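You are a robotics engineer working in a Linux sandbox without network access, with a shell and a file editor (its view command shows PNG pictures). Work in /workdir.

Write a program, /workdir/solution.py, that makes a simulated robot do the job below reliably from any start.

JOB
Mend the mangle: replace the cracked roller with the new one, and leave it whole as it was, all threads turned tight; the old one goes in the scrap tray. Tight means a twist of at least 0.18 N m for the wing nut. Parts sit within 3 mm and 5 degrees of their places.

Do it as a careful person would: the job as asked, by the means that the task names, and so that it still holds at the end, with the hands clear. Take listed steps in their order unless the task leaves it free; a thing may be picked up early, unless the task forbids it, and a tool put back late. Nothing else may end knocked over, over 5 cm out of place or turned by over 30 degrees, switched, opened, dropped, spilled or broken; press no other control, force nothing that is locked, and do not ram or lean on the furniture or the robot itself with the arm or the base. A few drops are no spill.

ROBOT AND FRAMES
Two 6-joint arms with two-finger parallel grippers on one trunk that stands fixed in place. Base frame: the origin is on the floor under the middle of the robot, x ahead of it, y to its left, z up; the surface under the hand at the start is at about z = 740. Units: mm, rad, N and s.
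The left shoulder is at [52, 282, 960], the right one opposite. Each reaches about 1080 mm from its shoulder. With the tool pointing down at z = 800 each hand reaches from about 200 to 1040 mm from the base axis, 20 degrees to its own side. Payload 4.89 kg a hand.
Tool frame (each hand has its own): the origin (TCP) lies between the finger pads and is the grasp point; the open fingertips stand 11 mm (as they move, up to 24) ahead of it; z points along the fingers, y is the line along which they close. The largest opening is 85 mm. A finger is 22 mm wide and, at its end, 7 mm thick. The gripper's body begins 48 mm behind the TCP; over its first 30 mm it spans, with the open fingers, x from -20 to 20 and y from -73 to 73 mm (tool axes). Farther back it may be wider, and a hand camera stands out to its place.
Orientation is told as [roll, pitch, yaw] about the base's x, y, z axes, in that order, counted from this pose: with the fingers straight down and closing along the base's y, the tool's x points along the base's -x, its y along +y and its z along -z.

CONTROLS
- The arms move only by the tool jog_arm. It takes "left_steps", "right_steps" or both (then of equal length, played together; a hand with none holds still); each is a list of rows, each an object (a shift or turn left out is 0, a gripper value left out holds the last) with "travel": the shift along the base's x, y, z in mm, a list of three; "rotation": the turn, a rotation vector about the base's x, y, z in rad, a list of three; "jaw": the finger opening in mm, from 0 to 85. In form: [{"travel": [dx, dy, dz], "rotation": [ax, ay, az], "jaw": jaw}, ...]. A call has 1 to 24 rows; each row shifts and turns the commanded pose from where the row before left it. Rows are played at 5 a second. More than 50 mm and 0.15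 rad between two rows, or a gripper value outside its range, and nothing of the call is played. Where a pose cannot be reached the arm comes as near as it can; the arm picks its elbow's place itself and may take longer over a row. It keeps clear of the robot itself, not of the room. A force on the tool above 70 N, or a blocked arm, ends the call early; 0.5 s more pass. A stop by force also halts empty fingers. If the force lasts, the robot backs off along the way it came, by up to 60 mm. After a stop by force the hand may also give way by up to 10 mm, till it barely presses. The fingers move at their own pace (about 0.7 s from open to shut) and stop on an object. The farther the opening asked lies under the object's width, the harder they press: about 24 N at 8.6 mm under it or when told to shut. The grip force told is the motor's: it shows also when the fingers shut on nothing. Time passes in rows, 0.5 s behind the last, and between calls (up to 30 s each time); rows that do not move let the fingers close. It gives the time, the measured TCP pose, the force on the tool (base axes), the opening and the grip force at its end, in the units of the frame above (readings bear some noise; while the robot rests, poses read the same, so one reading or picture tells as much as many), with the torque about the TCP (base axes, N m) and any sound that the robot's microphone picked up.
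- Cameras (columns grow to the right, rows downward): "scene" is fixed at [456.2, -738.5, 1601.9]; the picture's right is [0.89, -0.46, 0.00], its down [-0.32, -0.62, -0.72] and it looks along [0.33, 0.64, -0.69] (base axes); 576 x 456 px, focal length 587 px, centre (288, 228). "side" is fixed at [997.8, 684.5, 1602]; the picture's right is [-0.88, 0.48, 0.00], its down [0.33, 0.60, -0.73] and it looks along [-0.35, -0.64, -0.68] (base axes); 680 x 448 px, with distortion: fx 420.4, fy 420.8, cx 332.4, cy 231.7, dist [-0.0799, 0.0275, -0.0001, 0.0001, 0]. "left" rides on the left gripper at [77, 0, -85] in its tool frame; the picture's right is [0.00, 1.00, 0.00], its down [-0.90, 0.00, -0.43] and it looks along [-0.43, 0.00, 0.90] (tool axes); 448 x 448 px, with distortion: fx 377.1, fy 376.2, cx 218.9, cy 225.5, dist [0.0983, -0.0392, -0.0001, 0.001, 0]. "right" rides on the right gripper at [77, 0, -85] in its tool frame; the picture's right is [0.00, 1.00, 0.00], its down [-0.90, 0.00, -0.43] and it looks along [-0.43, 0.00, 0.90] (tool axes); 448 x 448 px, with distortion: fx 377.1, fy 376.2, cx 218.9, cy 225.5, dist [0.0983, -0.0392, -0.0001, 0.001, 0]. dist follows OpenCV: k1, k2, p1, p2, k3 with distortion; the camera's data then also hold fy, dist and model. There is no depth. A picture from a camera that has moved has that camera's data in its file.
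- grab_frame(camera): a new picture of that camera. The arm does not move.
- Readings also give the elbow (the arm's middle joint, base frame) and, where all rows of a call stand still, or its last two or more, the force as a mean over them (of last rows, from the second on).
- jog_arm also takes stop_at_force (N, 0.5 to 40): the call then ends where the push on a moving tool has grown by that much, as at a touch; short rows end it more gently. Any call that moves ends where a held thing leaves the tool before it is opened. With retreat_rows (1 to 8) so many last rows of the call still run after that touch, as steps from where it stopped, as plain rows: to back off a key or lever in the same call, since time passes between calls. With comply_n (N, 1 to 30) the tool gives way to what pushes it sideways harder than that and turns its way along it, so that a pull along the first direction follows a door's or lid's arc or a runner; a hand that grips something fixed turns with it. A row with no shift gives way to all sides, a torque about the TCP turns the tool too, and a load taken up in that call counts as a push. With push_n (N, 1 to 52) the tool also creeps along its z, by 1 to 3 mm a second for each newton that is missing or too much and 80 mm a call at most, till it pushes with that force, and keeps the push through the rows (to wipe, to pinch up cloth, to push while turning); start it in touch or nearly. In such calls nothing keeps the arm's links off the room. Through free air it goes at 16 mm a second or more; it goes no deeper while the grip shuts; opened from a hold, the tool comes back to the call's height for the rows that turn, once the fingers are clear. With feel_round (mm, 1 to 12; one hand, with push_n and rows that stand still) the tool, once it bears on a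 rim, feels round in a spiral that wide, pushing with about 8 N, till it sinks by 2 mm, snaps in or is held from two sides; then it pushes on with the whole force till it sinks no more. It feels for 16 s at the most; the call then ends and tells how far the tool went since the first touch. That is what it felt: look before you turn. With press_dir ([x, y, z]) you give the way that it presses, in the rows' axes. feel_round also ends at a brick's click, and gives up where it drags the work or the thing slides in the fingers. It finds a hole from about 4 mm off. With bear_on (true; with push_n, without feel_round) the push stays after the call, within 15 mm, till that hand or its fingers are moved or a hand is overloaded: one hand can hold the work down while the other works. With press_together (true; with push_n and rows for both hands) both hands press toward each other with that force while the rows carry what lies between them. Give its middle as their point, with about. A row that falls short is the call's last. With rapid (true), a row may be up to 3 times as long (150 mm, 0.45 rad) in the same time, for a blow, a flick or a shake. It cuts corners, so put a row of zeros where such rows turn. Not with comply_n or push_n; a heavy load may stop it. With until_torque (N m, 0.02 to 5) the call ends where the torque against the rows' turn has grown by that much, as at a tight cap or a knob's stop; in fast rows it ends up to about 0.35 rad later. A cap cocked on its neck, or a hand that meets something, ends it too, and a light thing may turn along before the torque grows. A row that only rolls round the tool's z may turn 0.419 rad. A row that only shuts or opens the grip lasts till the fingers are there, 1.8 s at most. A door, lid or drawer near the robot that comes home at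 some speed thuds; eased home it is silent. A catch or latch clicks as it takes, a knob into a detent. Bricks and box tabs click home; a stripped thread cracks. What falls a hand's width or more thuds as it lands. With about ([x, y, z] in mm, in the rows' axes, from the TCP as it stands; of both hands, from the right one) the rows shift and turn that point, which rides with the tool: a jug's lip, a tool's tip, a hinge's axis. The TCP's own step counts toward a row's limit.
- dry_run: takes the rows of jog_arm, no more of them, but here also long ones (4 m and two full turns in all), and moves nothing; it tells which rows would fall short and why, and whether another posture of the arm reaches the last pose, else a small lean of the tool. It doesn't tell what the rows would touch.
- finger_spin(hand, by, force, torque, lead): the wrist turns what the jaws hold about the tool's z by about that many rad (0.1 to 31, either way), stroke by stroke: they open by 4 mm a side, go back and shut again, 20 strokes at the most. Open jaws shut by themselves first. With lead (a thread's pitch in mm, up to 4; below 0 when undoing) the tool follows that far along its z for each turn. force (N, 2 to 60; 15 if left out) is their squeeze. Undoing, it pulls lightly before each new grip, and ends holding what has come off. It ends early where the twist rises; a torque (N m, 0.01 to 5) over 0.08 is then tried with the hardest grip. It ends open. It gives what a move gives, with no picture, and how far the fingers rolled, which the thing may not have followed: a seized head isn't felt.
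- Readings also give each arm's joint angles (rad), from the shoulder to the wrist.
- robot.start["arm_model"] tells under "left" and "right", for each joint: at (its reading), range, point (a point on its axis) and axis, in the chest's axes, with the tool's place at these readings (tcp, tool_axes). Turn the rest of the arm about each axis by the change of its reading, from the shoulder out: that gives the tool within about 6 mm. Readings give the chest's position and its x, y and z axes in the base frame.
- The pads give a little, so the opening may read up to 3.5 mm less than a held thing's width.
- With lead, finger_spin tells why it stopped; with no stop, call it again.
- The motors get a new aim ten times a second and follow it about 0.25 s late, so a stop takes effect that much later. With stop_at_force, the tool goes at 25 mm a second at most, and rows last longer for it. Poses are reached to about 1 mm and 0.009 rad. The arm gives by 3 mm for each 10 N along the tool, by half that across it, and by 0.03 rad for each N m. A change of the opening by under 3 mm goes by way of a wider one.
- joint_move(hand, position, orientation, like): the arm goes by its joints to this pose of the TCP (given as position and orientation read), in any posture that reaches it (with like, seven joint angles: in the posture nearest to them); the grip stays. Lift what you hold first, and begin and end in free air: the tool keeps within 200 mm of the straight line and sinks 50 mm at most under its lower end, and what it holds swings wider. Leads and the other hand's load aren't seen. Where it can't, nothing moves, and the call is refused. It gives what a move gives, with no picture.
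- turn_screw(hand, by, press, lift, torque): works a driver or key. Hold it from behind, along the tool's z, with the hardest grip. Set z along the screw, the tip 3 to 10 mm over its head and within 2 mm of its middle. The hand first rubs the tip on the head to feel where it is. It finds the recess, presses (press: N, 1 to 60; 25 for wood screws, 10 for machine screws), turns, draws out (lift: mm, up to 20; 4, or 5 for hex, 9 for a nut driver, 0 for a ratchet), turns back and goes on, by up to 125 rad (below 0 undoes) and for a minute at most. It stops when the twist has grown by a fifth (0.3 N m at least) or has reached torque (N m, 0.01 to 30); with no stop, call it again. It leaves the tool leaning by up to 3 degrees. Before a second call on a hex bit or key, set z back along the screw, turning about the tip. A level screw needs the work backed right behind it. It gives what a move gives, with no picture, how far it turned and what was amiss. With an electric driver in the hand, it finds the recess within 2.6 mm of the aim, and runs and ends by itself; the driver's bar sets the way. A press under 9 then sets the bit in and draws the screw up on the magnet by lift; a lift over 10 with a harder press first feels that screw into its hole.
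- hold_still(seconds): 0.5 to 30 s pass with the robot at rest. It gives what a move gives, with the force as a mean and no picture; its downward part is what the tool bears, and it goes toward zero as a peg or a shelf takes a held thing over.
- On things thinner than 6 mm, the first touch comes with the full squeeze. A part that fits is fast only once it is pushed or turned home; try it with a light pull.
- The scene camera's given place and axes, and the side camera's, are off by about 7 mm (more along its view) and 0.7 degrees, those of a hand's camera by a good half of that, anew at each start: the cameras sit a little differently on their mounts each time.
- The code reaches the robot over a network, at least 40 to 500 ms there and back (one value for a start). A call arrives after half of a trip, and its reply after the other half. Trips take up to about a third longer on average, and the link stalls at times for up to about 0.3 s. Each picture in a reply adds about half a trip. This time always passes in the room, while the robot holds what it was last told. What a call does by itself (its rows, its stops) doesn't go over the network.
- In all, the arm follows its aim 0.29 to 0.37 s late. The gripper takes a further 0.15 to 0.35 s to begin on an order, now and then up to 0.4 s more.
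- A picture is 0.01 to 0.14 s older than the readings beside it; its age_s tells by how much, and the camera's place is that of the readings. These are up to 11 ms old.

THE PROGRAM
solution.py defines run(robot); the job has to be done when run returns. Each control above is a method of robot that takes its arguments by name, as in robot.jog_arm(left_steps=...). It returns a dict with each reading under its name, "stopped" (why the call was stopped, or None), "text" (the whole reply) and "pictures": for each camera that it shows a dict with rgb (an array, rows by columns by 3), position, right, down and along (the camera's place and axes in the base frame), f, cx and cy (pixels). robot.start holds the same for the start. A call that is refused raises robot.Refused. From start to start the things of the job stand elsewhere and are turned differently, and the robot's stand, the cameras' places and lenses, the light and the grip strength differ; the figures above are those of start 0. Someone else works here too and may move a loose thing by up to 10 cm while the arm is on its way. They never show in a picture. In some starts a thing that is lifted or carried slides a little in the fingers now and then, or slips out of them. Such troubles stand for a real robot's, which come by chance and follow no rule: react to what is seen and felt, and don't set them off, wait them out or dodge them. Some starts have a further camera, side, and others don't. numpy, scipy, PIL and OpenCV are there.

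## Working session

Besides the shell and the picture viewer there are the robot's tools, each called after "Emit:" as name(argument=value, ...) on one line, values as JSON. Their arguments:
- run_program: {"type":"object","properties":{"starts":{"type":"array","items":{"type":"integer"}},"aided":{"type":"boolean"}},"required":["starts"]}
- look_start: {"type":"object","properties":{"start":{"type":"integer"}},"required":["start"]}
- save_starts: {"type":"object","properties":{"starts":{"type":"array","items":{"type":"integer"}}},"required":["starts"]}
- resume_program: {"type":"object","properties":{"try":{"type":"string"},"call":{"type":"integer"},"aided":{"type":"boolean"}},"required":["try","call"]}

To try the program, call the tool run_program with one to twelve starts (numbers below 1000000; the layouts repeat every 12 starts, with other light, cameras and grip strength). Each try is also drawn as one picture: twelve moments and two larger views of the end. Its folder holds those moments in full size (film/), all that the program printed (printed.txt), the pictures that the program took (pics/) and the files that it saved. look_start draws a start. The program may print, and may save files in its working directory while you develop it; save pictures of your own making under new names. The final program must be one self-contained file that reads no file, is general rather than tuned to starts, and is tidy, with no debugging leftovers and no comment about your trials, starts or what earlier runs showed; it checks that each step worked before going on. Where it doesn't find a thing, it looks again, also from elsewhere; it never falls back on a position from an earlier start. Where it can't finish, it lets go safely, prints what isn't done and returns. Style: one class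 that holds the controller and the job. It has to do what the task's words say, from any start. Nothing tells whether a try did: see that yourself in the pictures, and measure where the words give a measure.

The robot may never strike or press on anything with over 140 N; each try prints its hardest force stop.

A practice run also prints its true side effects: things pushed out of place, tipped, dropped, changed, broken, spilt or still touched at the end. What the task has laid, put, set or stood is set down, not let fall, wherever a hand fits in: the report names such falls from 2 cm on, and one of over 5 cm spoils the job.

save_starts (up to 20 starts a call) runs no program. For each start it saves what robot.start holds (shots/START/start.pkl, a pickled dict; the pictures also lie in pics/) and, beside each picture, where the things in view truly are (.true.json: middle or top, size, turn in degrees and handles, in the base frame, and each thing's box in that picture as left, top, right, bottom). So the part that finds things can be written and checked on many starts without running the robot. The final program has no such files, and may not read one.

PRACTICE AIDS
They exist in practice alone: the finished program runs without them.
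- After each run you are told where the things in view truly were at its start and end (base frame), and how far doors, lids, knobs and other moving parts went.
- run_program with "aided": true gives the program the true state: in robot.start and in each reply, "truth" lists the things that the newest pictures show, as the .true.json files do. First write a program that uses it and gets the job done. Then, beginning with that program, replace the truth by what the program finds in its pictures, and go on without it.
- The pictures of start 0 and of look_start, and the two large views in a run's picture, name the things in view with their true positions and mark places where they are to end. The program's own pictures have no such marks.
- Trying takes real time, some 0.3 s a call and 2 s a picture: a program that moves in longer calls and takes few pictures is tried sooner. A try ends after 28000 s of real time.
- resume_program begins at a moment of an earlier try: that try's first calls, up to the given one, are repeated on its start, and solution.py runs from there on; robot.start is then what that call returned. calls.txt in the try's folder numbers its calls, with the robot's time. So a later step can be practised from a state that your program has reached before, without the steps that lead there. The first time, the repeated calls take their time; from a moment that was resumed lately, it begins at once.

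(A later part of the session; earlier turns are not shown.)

```bash
cd /workdir && sed -n 1,400p src/d_job.py
```

```text
# ---------------------------------------------------------------- the robot and the job

HANDS = ("left", "right")
OTHER = {"left": "right", "right": "left"}
SIDE = {"left": 1, "right": -1}
DOWN = turn(PI * Y)
ARM_SPAN = 806       # upper arm and forearm, all but stretched
LOW = 108            # a hand this far above the table carries its load clear of loose parts
HIGH = 300           # and this far, clear of all that stands on the table
RUN_IN = 55          # the last stretch to a grip is gone slowly, along the fingers
EMPTY = 1.3          # fingers that shut farther than this hold nothing
TIGHT = 0.35         # twist for the wing nuts, safely above the 0.18 N m asked for
WINGS_CLEAR = 48     # fingers this far open can roll round a wing nut
SEEN = 0.5           # least support for a thing to count as seen
CELL = 10            # of the table's map
GRID = np.stack(np.meshgrid(np.arange(100, 1300, CELL), np.arange(-900, 900, CELL), indexing="ij"), axis=-1)
LYING = (10, 10, 0.5, 0.02, 0.02, 0.3)
LOOSE = (10, 10, 10, 0.2, 0.2, 0.3)


class Setback(Exception):
    """A step went wrong and is to be tried afresh."""


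def wrap(angle, period=2 * PI):
    return (angle + period / 2) % period - period / 2


def raised(pose, height):
    return shift(height * Z) @ pose


def backed(tool, distance):
    return tool @ shift(-distance * Z)


def cell_of(point):
    return tuple(np.clip((point[:2] - GRID[0, 0]) // CELL, 0, np.array(GRID.shape[:2]) - 1).astype(int))


def rows_along(poses):
    return [{"travel": (place_of(b) - place_of(a)).tolist(), "rotation": rotation_between(a, b).tolist()}
            for a, b in zip(poses, poses[1:])]


def distrust(tool, misses):
    """The cost of a grip that is like ones that have missed; one that has missed twice is out of the question."""
    cost = sum(np.exp(-length(place_of(tool) - place_of(miss)) / 20) * (tool[:3, 1] @ miss[:3, 1]) ** 4
               * (tool[:3, 2] @ miss[:3, 2]) ** 4 for miss in misses)
    return cost if cost < 1.3 else np.inf


def new_thing(name, seat=None, parking=None):
    """Seat and parking are in the mangle's frame. While a hand holds the thing, in_hand is its pose there.

    Misses are grips that failed; doubts are places where the thing seemed to be but was not to be had.
    The search for a small part is wary of clutter until the whole table has been looked over."""
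    return SimpleNamespace(key=object(), name=name, seat=seat, parking=parking, pose=None, views=[], hand=None,
                           in_hand=None, grip=None, misses=[], doubts=[], patience=2, tight=False,
                           wary=not KINDS[name]["is_long"], **KINDS[name])


class MangleMender:
    """Drives the two arms and does the job."""

    def __init__(self, robot):
        self.robot = robot
        self.state = robot.start
        self.bases = {hand: self.state["chest position"]
                      + np.dot(self.state["arm_model"][hand]["point"][0], self.state["chest axes"]) for hand in HANDS}
        self.mounts = {hand: inverse(self.tool(hand)) @ camera_pose(self.state["pictures"][hand]) for hand in HANDS}
        self.given_mounts = dict(self.mounts)
        self.wobble = {hand: np.zeros(3) for hand in HANDS}
        self.table = 740.0
        self.table_colours = {}
        self.bare = np.zeros(GRID.shape[:2], bool)
        self.headroom = np.zeros(GRID.shape[:2])
        self.mangle = None
        self.frame, self.studs, self.crank = solid(FRAME, 5), solid(STUDS, 2), solid(CRANK, 4)
        self.fixtures = []
        self.tray = new_thing("scrap tray")
        self.old = new_thing("cracked roller", 103 * Z, (-170, 0))
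        self.new = new_thing("new roller", 103 * Z, (-170, 0))
        self.blocks = [new_thing("bearing block", side * 112 * Y + 130 * Z, (-170, side * 230)) for side in BOTH]
        self.spring = new_thing("leaf spring", 162 * Z, (-170, 0))
        self.bar = new_thing("top bar", 183.3 * Z, (-270, 0))
        self.nuts = [new_thing("wing nut", side * STUD + 202.3 * Z, (-100, side * 350)) for side in BOTH]
        self.things = [self.tray, self.old, self.new, *self.blocks, self.spring, self.bar, *self.nuts]
        inner = [piece + part.seat for part in (self.old, *self.blocks, self.spring, self.bar) for piece in part.pieces]
        self.whole = solid(FRAME + inner + [NUT[0] + nut.seat for nut in self.nuts], 6)

    # ------------------------------------------------------------ readings and what is known

    def tool(self, hand):
        pose = shift(self.state[hand + "_position"])
        pose[:3, :3] = Rotation.from_euler("xyz", self.state[hand + "_orientation"]).as_matrix()
        return pose @ DOWN

    def opening(self, hand):
        return self.state[hand + "_opening"]

    def is_gripping(self, hand, grip):
        return max(EMPTY, grip.least) < self.opening(hand) < grip.width + 4.5

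    def load(self, hand):
        return next((thing for thing in self.things if thing.hand == hand), None)

    def seat(self, thing):
        return self.mangle @ shift(thing.seat)

    def others(self, thing):
        """Shape and pose of all that is known, but for the thing."""
        return self.fixtures + [(other.shape, other.pose) for other in self.things
                                if other.pose is not None and (thing is None or other.key is not thing.key)]

    def on_table(self, point):
        return np.append(point[:2], self.table)

    def is_aloft(self, pose):
        return pose[2, 3] > self.table + 60

    def is_in_tray(self, pose):
        return self.tray.pose is not None and (np.abs(place_of(inverse(self.tray.pose) @ pose)) < (40, 135, 50)).all()

    def colour(self, thing, pose):
        """The thing's colour at this pose: steel in the tray mirrors its red."""
        return REDDENED_STEEL if thing.colour is STEEL and self.is_in_tray(pose) else thing.colour

    def bearing(self, hand, point):
        """The yaw of an arm whose wrist is over the point; the wrist stands 134 mm to the side of the arm."""
        x, y = (point - self.bases[hand])[:2]
        return np.arctan2(y, x) + SIDE[hand] * np.arcsin(134 / max(np.hypot(x, y), 200))

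    def room_above(self, hand, pose):
        """How far the arm can raise the tool from this pose; below zero if the pose is out of reach."""
        wrist = place_of(backed(pose, 242))
        yaw = self.bearing(hand, wrist)
        x, y, z = wrist - self.bases[hand] - 100 * unit(np.cross(pose[:3, 2], (-np.sin(yaw), np.cos(yaw), 0)))
        most = np.sqrt(max(0, ARM_SPAN ** 2 - x * x - y * y))
        return most - z if abs(z) < most else -1

    def run_in(self, hand, tool, less=0):
        """Where the last stretch to a tool pose begins; it is shorter at the edge of the arm's reach."""
        return backed(tool, np.clip(self.room_above(hand, tool) - 12, 25, RUN_IN) - less)

    def nearer_hand(self, point):
        return min(HANDS, key=lambda hand: length(point - self.bases[hand]))

    def yaw_and_tilt(self, hand, pose):
        """The tool's turn as a yaw within the wrist's range, followed by a tilt."""
        tilt = swing(-Z, pose[:3, 2])
        ahead = -(turn(-tilt) @ pose)[:2, 0]
        middle = self.bearing(hand, place_of(pose))
        return middle + wrap(np.arctan2(ahead[1], ahead[0]) - middle), tilt

    def strain(self, hand, pose):
        """How awkward a tool pose is for an arm; infinite where it is out of the question."""
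        wrist = pose[:3, 3] - 242 * pose[:3, 2] - self.bases[hand]
        if pose[2, 2] > -0.49 or length(wrist[:2]) < 250 or wrist[0] < 150 or self.room_above(hand, pose) < 0:
            return np.inf
        yaw, tilt = self.yaw_and_tilt(hand, pose)
        roll = abs(yaw - self.bearing(hand, place_of(pose)))
        return 2 * tilt @ tilt + 0.05 * roll + (length(wrist) / 1000) ** 4 if roll < 2.7 else np.inf

    def clearance(self, shape, pose, thing=None):
        return min([gap(shape, pose, *other) for other in self.others(thing)] + [lowest(shape, pose) - self.table])

    def is_free(self, hand, pose, opening, margin=12):
        """Whether the hand with its load is clear of the table and of all that is known."""
        thing = self.load(hand)
        return (self.clearance(hand_shape(round(opening), True), pose, thing) > margin
                and (thing is None or self.clearance(thing.shape, pose @ thing.in_hand, thing) > margin))

    def is_charted(self, pose):
        """Whether nothing unknown can stand in the way of a hand at this pose."""
        return pose[2, 3] > self.table + HIGH - 1 or self.headroom[cell_of(place_of(pose))] > 70

    def is_over_table(self, point):
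        open_ground = cv2.convexHull(GRID[self.headroom > 60].astype(np.float32))
        return cv2.pointPolygonTest(open_ground, point[:2].tolist(), True) > -90

    # ------------------------------------------------------------ moving

    def path(self, hand, stops, step=45):
        """Tool poses, one for each row, along straight lines through the stops."""
        poses = [stops[0]]
        for start, end in zip(stops, stops[1:]):
            (yaw, tilt), (end_yaw, end_tilt) = self.yaw_and_tilt(hand, start), self.yaw_and_tilt(hand, end)
            travel = place_of(end) - place_of(start)
            count = int(np.ceil(max(length(travel) / step, (abs(end_yaw - yaw) + length(end_tilt - tilt)) / 0.145)
                                - 1e-4))
            poses += [shift(place_of(start) + t * travel) @ turn(tilt + t * (end_tilt - tilt))
                      @ turn((yaw + t * (end_yaw - yaw)) * Z) @ DOWN for t in np.linspace(0, 1, count + 1)[1:]]
        return poses

    def can_reach(self, hand, stops):
        poses = [self.tool(hand)]
        for stop in stops:
            poses += self.path(hand, [poses[-1], stop])[:0:-8][::-1]
        try:
            reply = self.robot.dry_run(**{hand + "_steps": rows_along(poses) or [{}]})
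        except self.robot.Refused:
            return False
        return "every row is in reach" in reply["text"]

    def play(self, hand, rows, **options):
        """Play the rows; False if they were cut short. Keeps track of the hand's load."""
        for first in range(0, len(rows), 24):
            self.state = self.robot.jog_arm(**{hand + "_steps": rows[first:first + 24]}, **options)
            for thing in self.things:
                if thing.hand:
                    self.follow_load(thing)
            if self.state["stopped"] or "out of reach" in self.state["text"]:
                return False
        return True

    def follow_load(self, thing):
        thing.pose = self.tool(thing.hand) @ thing.in_hand
        if "left the tool" in (self.state["stopped"] or "") or not self.is_gripping(thing.hand, thing.grip):
            self.state = self.robot.hold_still(seconds=1.5)
            if self.opening(thing.hand) < EMPTY:
                thing.hand = None
            raise Setback(f"the {thing.name} slipped")

    def move(self, hand, *stops, step=45, jaw=None):
        """Go through the stops in free air."""
        rows = rows_along(self.path(hand, [self.tool(hand), *stops], step)) + [{}]
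        if jaw is not None:
            rows[0]["jaw"] = jaw
        if not self.play(hand, rows) or length(place_of(self.tool(hand)) - place_of(stops[-1])) > 10:
            raise Setback(f"the {hand} arm was held up")

    def creep(self, hand, pose, force, step=3):
        """Go slowly to the pose; False if a touch of that force stopped the hand on the way."""
        rows = rows_along(self.path(hand, [self.tool(hand), pose], step))
        return self.play(hand, rows, stop_at_force=force)

    def settle(self, hand, pose):
        """Go to a pose nearby as exactly as the arm can."""
        for _ in range(3):
            tool = self.tool(hand)
            if length(place_of(tool) - place_of(pose)) < 0.6 and length(rotation_between(tool, pose)) < 0.007:
                return
            self.move(hand, pose, step=20)

    def route(self, hand, end, jaw):
        """Stops that lead up, across and down to a pose, no higher than need be."""
        start = self.tool(hand)
        short = length(start[:2, 3] - end[:2, 3]) < 30
        line = self.path(hand, [start, end], 20)
        rooms = [max(0, self.room_above(hand, pose)) for pose in line]
        openings = {round(opening) for opening in (jaw, self.opening(hand)) if opening}
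        for height in self.table + np.arange(0 if short else LOW, HIGH + 40, 12):
            stops = [raised(pose, np.clip(height - pose[2, 3], 0, room)) for pose, room in zip(line, rooms)]
            if height > min(start[2, 3], end[2, 3]) - 12 and (short or all(map(self.is_charted, stops))) and all(
                    self.is_free(hand, pose, opening) for pose in stops for opening in openings):
                break
        heights = [pose[2, 3] for pose in stops]
        bends = np.flatnonzero(np.abs(np.diff(heights, 2)) > 0.2) + 1
        return [stops[k] for k in (0, *bends, -1)] + [end]

    def travel(self, hand, pose, jaw=None):
        """Go to a pose by a clear way; over ground that isn't known to be clear, come down by feel."""
        stops = self.route(hand, pose, jaw)
        if jaw and stops[0][2, 3] > self.tool(hand)[2, 3] + 1:
            self.move(hand, stops.pop(0))
        self.move(hand, *stops[:None if self.is_charted(pose) else -1], step=28 if self.load(hand) else 45, jaw=jaw)
        if not self.is_charted(pose) and not self.creep(hand, pose, 6, 5):
            self.move(hand, stops[-2])
            raise Setback(f"something is in the way of the {hand} hand")

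    def withdraw(self, hand):
        """Take an empty hand out of the other one's way."""
        home = shift(self.on_table(self.bases[hand] + 360 * X) + (HIGH + 80) * Z) @ DOWN
        if length(place_of(self.tool(hand)) - place_of(home)) > 20:
            self.travel(hand, home, jaw=85)

    def set_jaw(self, hand, opening):
        self.play(hand, [{"jaw": opening}, {}])

    # ------------------------------------------------------------ looking

    def picture(self, hand):
        picture = self.robot.grab_frame(camera=hand)["pictures"][hand]
        colour = self.table_colours.setdefault(hand, plain_colour(picture["rgb"]))
        hands = [(hand_shape(round(self.opening(each))), self.tool(each)) for each in HANDS]
        view = make_view(picture, self.tool(hand) @ self.mounts[hand], colour, hands)
        view.hand, view.tool = hand, self.tool(hand)
        return view

    def look(self, hand, target, heading, pitch, distance, thing=None):
        """A picture of the target, from as near to the wished heading, pitch and distance as can be had."""
        mount, other = self.mounts[hand], OTHER[hand]
        if not self.load(other):
            self.withdraw(other)
        options = []
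        for aside, steeper, farther in product((0, -0.4, 0.4, -0.8, 0.8, -1.6, 1.6, 2.6), (0, 0.2, -0.2, 0.45, 0.7),
                                               (0, 40, 80, 130, 190, 260)):
            pose = turn((heading + aside) * Z) @ turn((angle_between(mount[:3, 2], Z) - pitch - steeper) * Y) @ DOWN
            eye = target - (distance + farther) * (pose @ mount)[:3, 2]
            pose = shift(eye - place_of(pose @ mount)) @ pose
            if np.isfinite(self.strain(hand, pose)) and self.is_charted(pose):
                blocked = any(hidden(shape, transform(inverse(at), [target]), transform(inverse(at), eye))[0]
                              for shape, at in self.others(thing))
                options.append((abs(aside) + 2 * abs(steeper) + farther / 200 + 2 * blocked, pose))
        for _, pose in sorted(options, key=lambda option: option[0])[:40]:
            if (self.is_free(hand, pose, 85, 25)
                    and gap(hand_shape(85, True), pose, hand_shape(85, True), self.tool(other)) > 10
                    and self.can_reach(hand, self.route(hand, pose, 85))):
                self.travel(hand, pose, jaw=85)
                return self.picture(hand)
        return None

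    def survey(self):
        """Look over the table, find the mangle, and learn from it how the cameras sit."""
        views = []
        for x, y, pitch in ((720, 60, 0.3), (800, 360, 0.45), (500, 330, 0.0), (450, 0, 0.0), (950, 100, 0.7)):
            looks = [self.look(hand, self.on_table((x, y * SIDE[hand])), 0, pitch, 620) for hand in HANDS]
            views += [view for view in looks if view]
            if len(views) >= 6 and self.find_mangle(views):
                break
        else:
            raise RuntimeError("the mangle was not found")
        close_views = self.calibrate(views)
        self.note_mangle(close_views)
        self.chart(views + close_views)
        self.fine_tune(views + close_views)
        self.note_mangle(close_views)
        for thing in (self.tray, self.new):
            self.locate(thing, self.leads(thing, views))

    def leads(self, thing, views):
        """The likeliest poses of a thing on the table, as far as views from afar can tell."""
        hits = [hit for view in views
                for hit in self.rank(thing, [view], search(view, thing, [(place_of(self.mangle), 620)]), LYING)]
        return distinct(thing, hits, 8, 120)

    def note_mangle(self, views):
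        """Enter the mangle with its parts among the known things, with the crank at the end where it is seen."""
        self.table = self.mangle[2, 3]
        self.fixtures = [(self.frame, self.mangle), (self.studs, self.mangle)]
        for thing in (self.old, *self.blocks, self.spring, self.bar, *self.nuts):
            thing.pose = self.seat(thing)
        self.fixtures.append((self.crank, max(self.mangle, self.mangle @ HALF_TURN,
                                              key=lambda pose: support(self.crank, pose, views, self.others(None)))))

    def find_mangle(self, views):
        """Find the top bar in one of the views, with the rest of the mangle under it."""
        flat_bar = changed(self.bar, lies=[lie for lie in self.bar.lies if lie[2, 2] > 0.9])
        best = 0.45
        for view in views:
            for pose in search(view, flat_bar, [(self.on_table((700, 0)) + FRAME_TOP * Z, 530)])[::3]:
                pose = fit(self.whole, pose @ shift(-self.bar.seat), [view], [], (20, 20, 5, 0.01, 0.01, 0.1))
                mark = support(self.whole, pose, [view], [])
                if mark > best:
                    best, self.mangle = mark, pose if pose[0, 0] > 0 else pose @ HALF_TURN
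            if best > 0.7:
                break
        return self.mangle is not None

    def calibrate(self, far_views):
        """Fit the mangle's pose and the cameras' mounts to pictures from several sides."""
        views = []
        heading = np.arctan2(self.mangle[1, 0], self.mangle[0, 0])
        for hand in HANDS:
            side = SIDE[hand]
            for y, z, aside, pitch, distance in ((40, 120, 0, 1.0, 330), (60, 130, -0.8, 0.8, 300),
                                                 (90, 150, -1.57, 0.5, 260), (60, 150, 1.3, 0.3, 260)):
                views.append(self.look(hand, transform(self.mangle, (0, y * side, z)), heading + aside * side, pitch,
                                       distance))
        views = [view for view in views if view]
        found, rough = [], self.mangle
        random = np.random.default_rng(0)
        for scatter in (0, 1, 1, 1, 1, 1, 1, 1):
            self.mangle = rough @ shift(scatter * random.normal(0, 4, 3))
            self.mounts = {hand: mount @ shift(scatter * random.normal(0, 3, 3))
                           for hand, mount in self.given_mounts.items()}
            for reach in (26, 22, 18, 16, 13, 10, 8, 6, 4, 3, 2, 2):
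                self.adjust(far_views + views, reach)
            mark = min(support(self.whole, self.mangle, [view], []) for view in views)
            found.append((mark, self.mangle, self.mounts))
            if mark > 0.6:
                break
        mark, self.mangle, self.mounts = max(found, key=lambda hit: hit[0])
        if mark < 0.4:
            raise RuntimeError("the pictures of the mangle do not agree")
        for view in far_views + views:
            view.pose = view.tool @ self.mounts[view.hand]
        return views

    def fine_tune(self, views):
        """Add pictures from right above the nuts, half a turn apart: they fix the mounts at the fingers' range."""
        for hand, nut in zip(HANDS, self.nuts):
            for way in BOTH:
                target = place_of(nut.pose)
                view = self.look(hand, target, self.bearing(hand, target) + way * PI / 2, 0.44, 155, nut)
                views = views + [view] * 3 if view else views
        for reach in (8, 6, 5, 4, 3, 3, 2, 2):
            self.adjust(views, reach)
```

```bash
cd /workdir && sed -n 401,780p src/d_job.py
```

```text
    def adjust(self, views, reach):
        """One least-squares step on the mangle's pose and both mounts."""
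        level = shift(self.on_table(place_of(self.mangle))) @ turn(np.arctan2(self.mangle[1, 0], self.mangle[0, 0]) * Z)
        stiffness = 1 / np.square((50, 50, 1, 1e-4, 1e-4, 0.1) + 2 * (1, 1, 1, 0.002, 0.002, 0.002))
        strayed = [twist_between(level, self.mangle)] + [twist_between(self.given_mounts[hand], self.mounts[hand])
                                                         for hand in HANDS]
        matrix, pull = np.diag(stiffness), -stiffness * np.concatenate(strayed)
        for view in views:
            view.pose = view.tool @ self.mounts[view.hand]
            points, offsets, weights, gradients = edge_terms(view, self.whole, self.mangle, [], reach)
            rows = np.hstack([twist_rows(self.mangle, points, gradients)]
                             + [-twist_rows(view.pose, points, gradients) * (hand == view.hand) for hand in HANDS])
            matrix += (rows.T * weights) @ rows / reach ** 2
            pull += (rows.T * weights) @ offsets / reach ** 2
        steps = np.linalg.solve(matrix, pull).reshape(3, 6)
        self.mangle = twisted(self.mangle, steps[0])
        self.mounts = {hand: twisted(self.mounts[hand], step) for hand, step in zip(HANDS, steps[1:])}

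    def chart(self, views):
        """Map where the table is bare, and how far each place is from anything unknown."""
        points = np.dstack([GRID, np.full(self.bare.shape, self.table)])
        for view in views:
            plain = (likeness(view.image, TABLE) > 0.5) & (np.max(edge_maps(view.image), axis=0) < 0.45)
            plain = cv2.erode((plain & (view.masked == 0)).astype(np.uint8), np.ones((7, 7)))
            self.bare |= sample(plain, project(view, points)) > 0
        by_mangle = (np.abs(transform(inverse(self.mangle), points)[..., :2]) < (130, 230)).all(axis=-1)
        self.headroom = CELL * cv2.distanceTransform((self.bare | by_mangle).astype(np.uint8), cv2.DIST_L2, 3)

    def handicap(self, thing, place):
        """In clutter much looks like a small part, so a wary search marks down what isn't on bare table."""
        if not thing.wary or self.is_aloft(shift(place)):
            return 0
        return 0.18 * (np.mean([self.bare[cell_of(place + step)] for step in box(*[(-14, 0, 14)] * 2, (0,))]) < 0.8)

    def is_possible(self, thing, pose, slack):
        """Whether the thing at this pose neither floats nor sinks into anything firm, and is no twin or phantom."""
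        firm = [(shape, at) for shape, at in self.others(thing) if shape is not self.studs and (
            thing.wary or shape is self.frame or shape is self.crank or self.is_aloft(at)
            or not thing.is_long and self.is_in_tray(at))]
        twins = [at for shape, at in self.others(thing) if shape.pieces is thing.pieces]
        spine = np.outer(np.linspace(-1, 1, 101), thing.shape.corners[:, 1].max() * Y)
        return (self.is_over_table(place_of(pose)) and lowest(thing.shape, pose) > self.table - slack
                and depths(self.frame, transform(inverse(self.mangle) @ pose, spine)).min() > -5
                and (thing.is_long or self.clearance(thing.shape, pose, thing) < slack + 10)
                and sum(length(place - place_of(pose)) < 35 for place in thing.doubts) < thing.patience
                and all(length(place_of(at) - place_of(pose)) > 18 for at in twins)
                and all(gap(thing.shape, pose, shape, at) > -slack
                        and depths(shape, place_of(inverse(at) @ pose)[None])[0] > max(0, 6 - slack)
                        for shape, at in firm))

    def rank(self, thing, views, starts, slack):
        """Fit the thing from each start: (support, pose) of the possible outcomes, best first."""
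        others, ranked = self.others(thing), []
        for start, reach in product(starts, (4, 13) if thing.is_long else (7,)):
            pose = fit(thing.shape, start, views, others, slack, widest=reach)
            enough = 0.4 if thing.is_long or self.is_aloft(pose) else 0.5 + 0.25 * len(views)
            mark = (support(thing.shape, pose, views, others, self.colour(thing, pose), enough)
                    - self.handicap(thing, place_of(pose)))
            if mark > 0.3 and self.is_possible(thing, pose, 12 if len(views) == 1 else min(6, 3 * thing.cell)):
                ranked.append((mark, pose))
        return sorted(ranked, key=lambda hit: -hit[0])

    def perches(self, thing):
        """Poses that a part may take over its seat: home, or caught at one end or both."""
        if thing.seat is None:
            return []
        seat = self.seat(thing)
        if not thing.is_long:
            heights, yaws = ((0, 7), range(0, 180, 20)) if thing.pieces is NUT else ((0, 25, 48), (0,))
            return [raised(seat, height) @ turn(np.radians(yaw) * Z) for height in heights for yaw in yaws]
        heights = (0, 30, 55, 80) if thing.pieces is ROLLER else (0, 13, 26)
        return [raised(seat, (a + b) / 2) @ turn((a - b) / 224 * X) for a in heights for b in heights]

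    def guesses(self, thing, view, spot, leaning):
        """Rough poses of the thing around a spot: on the table, in the tray, on the mangle, or if asked leaning."""
        areas, poses = [(self.on_table(spot), 170)], []
        for pitch in range(20, 80, 10) if leaning else ():
            poses += search(view, changed(thing, lies=leaning_lies(thing, pitch)), areas, 2)
        if not thing.is_long and length(spot[:2] - self.tray.pose[:2, 3]) < 220:
            poses += search(view, changed(thing, colour=self.colour(thing, self.tray.pose)),
                            [(transform(self.tray.pose, (0, y, TRAY_FLOOR)), 40) for y in (-90, 0, 90)])
        if length(spot[:2] - self.mangle[:2, 3]) < 250:
            levels = ((FRAME_TOP - 50, FRAME_TOP, STUD_TOP) if thing.is_long
                      else (FRAME_TOP + (16 if thing.pieces is NUT else 0),))
            areas += [(transform(self.mangle, (0, y, level)), 40) for level in levels
                      for y in ((0,) if thing.is_long else (-95, 0, 95))]
            poses += self.perches(thing)
        return poses + search(view, thing, areas, handicap=lambda place: self.handicap(thing, place))

    def inspect(self, thing, spot, aside=0, expected=None, leaning=False):
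        """Look for the thing around a spot; True if it is found."""
        hand = self.nearer_hand(spot)
        distance = (350 if thing.is_long else 270) + 70 * (expected is None) + 80 * leaning
        aloft = self.is_aloft(shift(spot))
        heading = aside + (-0.6 * SIDE[hand] if aloft else self.bearing(hand, spot))
        view = self.look(hand, spot, heading, 0.6 if aloft else 0.3, distance, thing)
        if view is None:
            return False
        if expected is not None:
            for mark, pose in self.rank(thing, [view], [expected], LYING):
                if mark > SEEN + 0.12 and apart(thing, pose, expected) < (2.5 if aloft else 8):
                    thing.pose, thing.views = pose, [view]
                    return True
        ranked = self.rank(thing, [view], self.guesses(thing, view, spot, leaning), (10, 10, 3, 0.1, 0.1, 0.3))
        for _ in range(2):
            if not ranked or ranked[0][0] < SEEN - 0.08:
                break
            place = place_of(ranked[0][1])
            if self.verify(thing, view, heading, [hit for hit in ranked if length(place_of(hit[1]) - place) < 25]):
                return True
            ranked = [hit for hit in ranked if length(place_of(hit[1]) - place) >= 25]
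        return False

    def verify(self, thing, first, heading, ranked):
        """Check what one view seems to show from a second side, and if in doubt from a third."""
        views = [first]
        for aside, pitch, distance in ((-1.1, 0.6, 230), (1.0, 0.35, 190)):
            place = place_of(ranked[0][1])
            ray = place - place_of(first.pose)
            hand = self.nearer_hand(place)
            view = self.look(hand, place, heading + aside * SIDE[hand], pitch, distance + 100 * thing.is_long, thing)
            if view is None:
                continue
            views.append(view)
            starts = [shift(ray / ray[2] * up) @ pose for pose in distinct(thing, ranked, 4) for up in (0, 10, 20)]
            starts += [pose @ turn(tip) for pose in distinct(thing, sweep(view, thing, self.on_table(place)), 6)
                       for tip in ([0 * X] if thing.is_long else [0 * X, 0.4 * X, -0.4 * X, 0.4 * Y, -0.4 * Y])]
            ranked = self.rank(thing, views, starts, LOOSE)
            if not ranked or ranked[0][0] < SEEN - 0.08:
                break
            if ranked[0][0] > (SEEN if len(views) > 2 else SEEN + 0.03 if thing.is_long else SEEN + 0.1):
                thing.pose, thing.views = ranked[0][1], views
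                return True
        return False

    def locate(self, thing, leads=()):
        """Find the thing at one of the leads or where it was last known, or else ever farther from there."""
        last = self.mangle if thing.pose is None else thing.pose
        thing.pose = None
        steps = sorted(product(range(-3, 4), repeat=2), key=lambda step: (np.hypot(*step), step[0]))
        spots = [self.on_table(place_of(last)) + (190 * u, 190 * v, 10) for u, v in steps]
        spots = [spot for spot in spots if spot[0] > 200 and self.is_over_table(spot)]
        looks = [(place_of(lead), 0, lead) for lead in leads or [last] if self.clearance(thing.shape, lead, thing) < 6]
        looks += [*product(spots[:1], (0, 1.5, -1.5)), *product(spots[1:9], (0,))]
        looks += [(transform(self.mangle, (x, y, 50)), aside, None, thing.is_long)
                  for x, y, aside in ((-60, 0, 0), (60, 0, 2.4), (0, 150, -1.5), (0, -150, 1.5))]
        looks += [*product(spots[9:], (0,)), *product(spots[:9], (2.4,))]
        while not any(self.inspect(thing, *look) for look in looks):
            if thing.wary:
                thing.wary = False
            elif len(thing.doubts) >= thing.patience:
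                thing.patience += 4
            else:
                raise RuntimeError(f"the {thing.name} was not found")
        if thing is self.bar:
            self.read_holes(thing)
        self.true_up(thing)
        if thing.pose[:3, 1] @ last[:3, 1] < 0:
            thing.pose = thing.pose @ HALF_TURN
        if apart(thing, thing.pose, last) > 30:
            self.check_neighbours(thing)

    def read_holes(self, bar):
        """Only its two holes tell which side of the bar is its top."""
        bar.pose = max(bar.pose, bar.pose @ turn(PI * Y), key=lambda pose: sum(
            edge_terms(view, bar.shape, pose, self.others(bar), 3)[2].sum() for view in bar.views))

    def check_neighbours(self, thing):
        """A thing that has strayed may have pushed the loose things that it lies against."""
        for other in self.things:
            if (other is not thing and other.pose is not None and not self.is_aloft(other.pose)
                    and gap(thing.shape, thing.pose, other.shape, other.pose) < 5
                    and self.inspect(other, place_of(other.pose), 0, other.pose)):
                self.true_up(other)

    def true_up(self, thing):
        """Make a seen pose exact where the table, the tray or a stud dictates it."""
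        if thing.pieces is ROLLER:
            thing.pose = thing.pose @ turn(np.arctan2(thing.pose[2, 0], thing.pose[2, 2]) * Y)
        level = thing.pose @ turn(swing(self.same_way_up(thing), thing.pose[2, :3]))
        floor = self.table + TRAY_FLOOR * (thing is not self.tray and self.is_in_tray(thing.pose))
        lying = raised(level, floor - lowest(thing.shape, level))
        if apart(thing, thing.pose, lying) < 4:
            thing.pose = lying
        elif thing.pieces is NUT and lying[2, 3] > thing.pose[2, 3] - 3:
            thing.pose = fit(thing.shape, lying, thing.views, self.others(thing), (5, 5, 1e-3, 1e-5, 1e-5, 0.2))
        elif self.is_on_stud(thing) and thing.pose[2, 3] < self.seat(thing)[2, 3] + 7:
            thing.pose = shift(place_of(self.seat(thing)) - place_of(level)) @ level
            thing.pose[2, 3] = max(thing.pose[2, 3], level[2, 3])

    def confirm(self, hand, thing):
        """From close by, make sure that the thing still lies where it was found, and sharpen its pose."""
        view, others = self.picture(hand), self.others(thing)
        thing.views.append(view)
        pose = fit(thing.shape, thing.pose, thing.views, others, (3, 3, 2, 0.05, 0.05, 0.1))
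        if support(thing.shape, pose, [view], others, self.colour(thing, pose), enough=0) < 0.4:
            thing.doubts.append(place_of(thing.pose))
            raise Setback(f"the {thing.name} is no longer where it was")
        thing.pose = pose
        self.true_up(thing)

    def measure_load(self, thing):
        """See with both hands' cameras how the thing really lies in the fingers."""
        hand, others = thing.hand, self.others(thing)
        heading, distance = (0.3, 300) if thing.pieces is NUT else (0.75, 340)
        side_view = self.look(OTHER[hand], place_of(thing.pose), heading * SIDE[hand], 1.05, distance, thing)
        views = [view for view in (side_view, self.picture(hand)) if view]
        pads = self.tool(hand)
        pads[:3, 3] = transform(thing.pose, thing.grip.point)
        slack = (6, 0.3, 6, 0.01, 0.2, 0.01)
        reach = thing.shape.radius
        found = []
        for slide, tip, sink in product((0, -0.12, 0.12, -0.24, 0.24), (0, -0.12, 0.12, -0.3, 0.3), (0, 3, 7)):
            frame = pads @ shift((slide * reach, 0, sink)) @ turn(tip * Y)
            pose = fit(thing.shape, frame @ inverse(pads) @ thing.pose, views, others, slack, frame, 10)
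            mark = support(thing.shape, pose, views, others, thing.colour, enough=0)
            tipped = length(rotation_between(thing.pose, pose))
            found.append((mark - 0.5 * apart(thing, pose, thing.pose) / reach - min(0.2, 2 * tipped), mark, pose))
            if mark > 0.68:
                break
        _, mark, pose = max(found, key=lambda hit: hit[0])
        if mark < 0.4:
            raise Setback(f"the {thing.name} is not well in the fingers")
        thing.pose, thing.views, thing.in_hand = pose, views, inverse(self.tool(hand)) @ pose

    # ------------------------------------------------------------ picking and placing

    def parking_spots(self, thing, wish):
        """(cost, point) of bare places on the table with room for the thing, near the wished one."""
        bare = self.bare.astype(np.uint8)
        for shape, pose in self.others(thing):
            cells = (transform(pose, shape.corners)[:, :2] - GRID[0, 0]) / CELL
            cv2.fillConvexPoly(bare, cv2.convexHull(cells[:, ::-1].round().astype(np.int32)), 0)
        room = CELL * cv2.distanceTransform(bare, cv2.DIST_L2, 3)
        room = np.min([np.roll(room, (self.mangle[:2, 1] * along / CELL).round().astype(int), (0, 1))
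                       for along in np.linspace(-1, 1, 5) * (thing.shape.radius - 20)], axis=0)
        costs = length(GRID - wish[:2]) / 150 + np.square(np.maximum(0, 130 - room) / 50)
        costs[room < 50] = np.inf
        spots = []
        while len(spots) < 8 and np.isfinite(costs.min()):
            cell = np.unravel_index(costs.argmin(), costs.shape)
            spots.append((costs[cell], self.on_table(GRID[cell])))
            costs[length(GRID - GRID[cell]) < 70 + 20 * len(spots)] = np.inf
        return spots

    def table_goals(self, thing, ups, wish=None):
        """(cost, pose) of the thing lying on a free place, with one of its (cost, direction) ups upward."""
        wish = transform(self.mangle, (*thing.parking, 0)) if wish is None else wish
        goals = []
        for (cost, spot), (extra, up) in product(self.parking_spots(thing, wish), ups):
            lie = turn(PI * Y) if up[2] < -0.99 else turn(swing(up, Z))
            for yaw in range(0, 360, 180 if thing.is_long else 30):
                pose = self.mangle @ turn(np.radians(yaw) * Z) @ lie
                pose[:3, 3] = spot - lowest(thing.shape, lie) * Z
                goals.append((cost + extra, pose))
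        return goals

    def same_way_up(self, thing):
        """Of the directions that can point up when the thing lies, the one that is nearest to it now."""
        return max(thing.ups, key=lambda up: up @ thing.pose[2, :3])

    def plan(self, thing, goals, grips, hands=HANDS):
        """The easiest (hand, grip, goal) that takes the thing to one of the (cost, pose) goals, or None."""
        if thing.pieces is ROLLER:
            goals = [(cost, goal @ roll) for cost, goal in goals for roll in ROLLS]
        options, verdicts = [], {}

        def effort(hand, grip, pose):
            tool = pose @ grip.pose
            is_clear = tool[2, 2] < 0 and lowest(hand_shape(grip.width), tool) > self.table + 0.3
            return self.strain(hand, tool) if is_clear else np.inf

        def works(hand, grip, pose):
            key = (hand, id(grip), id(pose))
            if key not in verdicts:
                tool, shape = pose @ grip.pose, hand_shape(grip.opening, True)
                ahead = self.run_in(hand, tool)
                above = raised(ahead, max(0, min(self.table + HIGH - ahead[2, 3], self.room_above(hand, ahead))))
                rise = max(30, self.table + STUD_TOP + 22 - lowest(thing.shape, pose)) if self.is_aloft(pose) else 70
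                verdicts[key] = (self.room_above(hand, tool) > rise
                                 and self.clearance(hand_shape(grip.width, True), tool, thing) > 0.3
                                 and (thing.hand or gap(hand_shape(grip.width + 6), tool, thing.shape, pose) > 0.3)
                                 and all(self.clearance(shape, step, thing) > 0.3 + min(k, 4)
                                         for k, step in enumerate(self.path(hand, [tool, ahead, above], 20))))
                if verdicts[key]:
                    self.withdraw(OTHER[hand])
                    verdicts[key] = self.can_reach(hand, [above, ahead, tool])
            return verdicts[key]

        for hand, grip in product([thing.hand] if thing.hand else hands, grips):
            cost = 0 if thing.hand else effort(hand, grip, thing.pose) + distrust(thing.pose @ grip.pose, thing.misses)
            for extra, goal in goals if np.isfinite(cost) else ():
                total = cost + grip.cost + extra + effort(hand, grip, goal)
                if np.isfinite(total):
                    options.append((total + 0.05 * np.abs(goal - thing.pose)[:3, :3].sum(), hand, grip, goal))
        for _, hand, grip, goal in sorted(options, key=lambda option: option[0]):
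            if (thing.hand or works(hand, grip, thing.pose)) and works(hand, grip, goal):
                return hand, grip, goal
        return None

    def grasp(self, hand, thing, grip):
        self.travel(hand, self.run_in(hand, thing.pose @ grip.pose), jaw=grip.opening)
        self.close_in(hand, thing, grip)

    def close_in(self, hand, thing, grip):
        """Go the last stretch to a grip by sight and feel, and shut the fingers."""
        self.confirm(hand, thing)
        self.settle(hand, self.run_in(hand, thing.pose @ grip.pose, 10))
        try:
            self.creep(hand, backed(thing.pose @ grip.pose, 3), 5)
            self.confirm(hand, thing)
            target = thing.pose @ grip.pose
            thing.misses.append(target)
            self.creep(hand, target, 5, 1.5)
            if length(place_of(self.tool(hand)) - place_of(target)) > 4:
                raise Setback(f"something is in the way at the {thing.name}")
            self.set_jaw(hand, 0)
            if not self.is_gripping(hand, grip):
                raise Setback(f"the grip on the {thing.name} missed")
        except Setback:
            self.release(hand, grip.opening)
            raise
        thing.misses, thing.doubts, thing.wary = [], [], not thing.is_long
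        thing.hand, thing.grip, thing.in_hand = hand, grip, inverse(grip.pose)

    def release(self, hand, opening):
        thing = self.load(hand)
        if thing:
            thing.hand = None
        self.set_jaw(hand, opening)
        self.move(hand, self.run_in(hand, self.tool(hand)), step=15)

    def lift(self, thing):
        """Draw the thing gently out of whatever it lies in or on; if that fails, leave it there."""
        hand, tool = thing.hand, self.tool(thing.hand)
        snug = min(0, self.clearance(thing.shape, thing.pose, thing)) - 1.5
        for way in (Z, -tool[:3, 2], Z):
            room = [self.clearance(thing.shape, shift(way * far) @ thing.pose, thing) for far in range(8, 200, 8)]
            if min(room) > snug:
                break
        far = 8 * max([k + 2 for k, free in enumerate(room) if free < 6], default=1)
        try:
            if not any(self.creep(hand, shift(way * far) @ tool, force, 5) for force in (12, 16, 20)):
                thing.misses.append(tool)
                raise Setback(f"the {thing.name} does not come free")
        except Setback:
            if thing.hand:
                thing.hand = None
                self.creep(hand, tool, 5)
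                self.release(hand, thing.grip.opening)
            raise

    def set_down(self, thing, goal):
        hand, aim = thing.hand, goal @ inverse(thing.in_hand)
        self.travel(hand, raised(aim, 22))
        for force in (5, 8, 8):
            self.creep(hand, raised(aim, -12), force, 2)
            if thing.pose[2, 3] < goal[2, 3] + 10:
                self.release(hand, thing.grip.opening)
                return
        raise Setback(f"something is in the way under the {thing.name}")

    def shift_to(self, thing, goals, grips=None):
        """Take the thing to the best of the goals and set it down; False if none can be reached."""
        plan = self.plan(thing, goals, thing.fitting_grips if self.is_on_stud(thing) else grips or thing.all_grips)
        if plan:
            hand, grip, goal = plan
            self.grasp(hand, thing, grip)
            if self.is_on_stud(thing):
                self.unscrew(thing)
            self.lift(thing)
            self.set_down(thing, goal)
        return bool(plan)

    def put_aside(self, thing):
        """Lay a held thing on the table."""
        grip = changed(thing.grip, pose=inverse(thing.in_hand))
        goals = self.table_goals(thing, [(1 - up[2], up) for up in thing.ups], place_of(thing.pose))
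        plan = self.plan(thing, [(cost, raised(goal, 15)) for cost, goal in goals], [grip])
```

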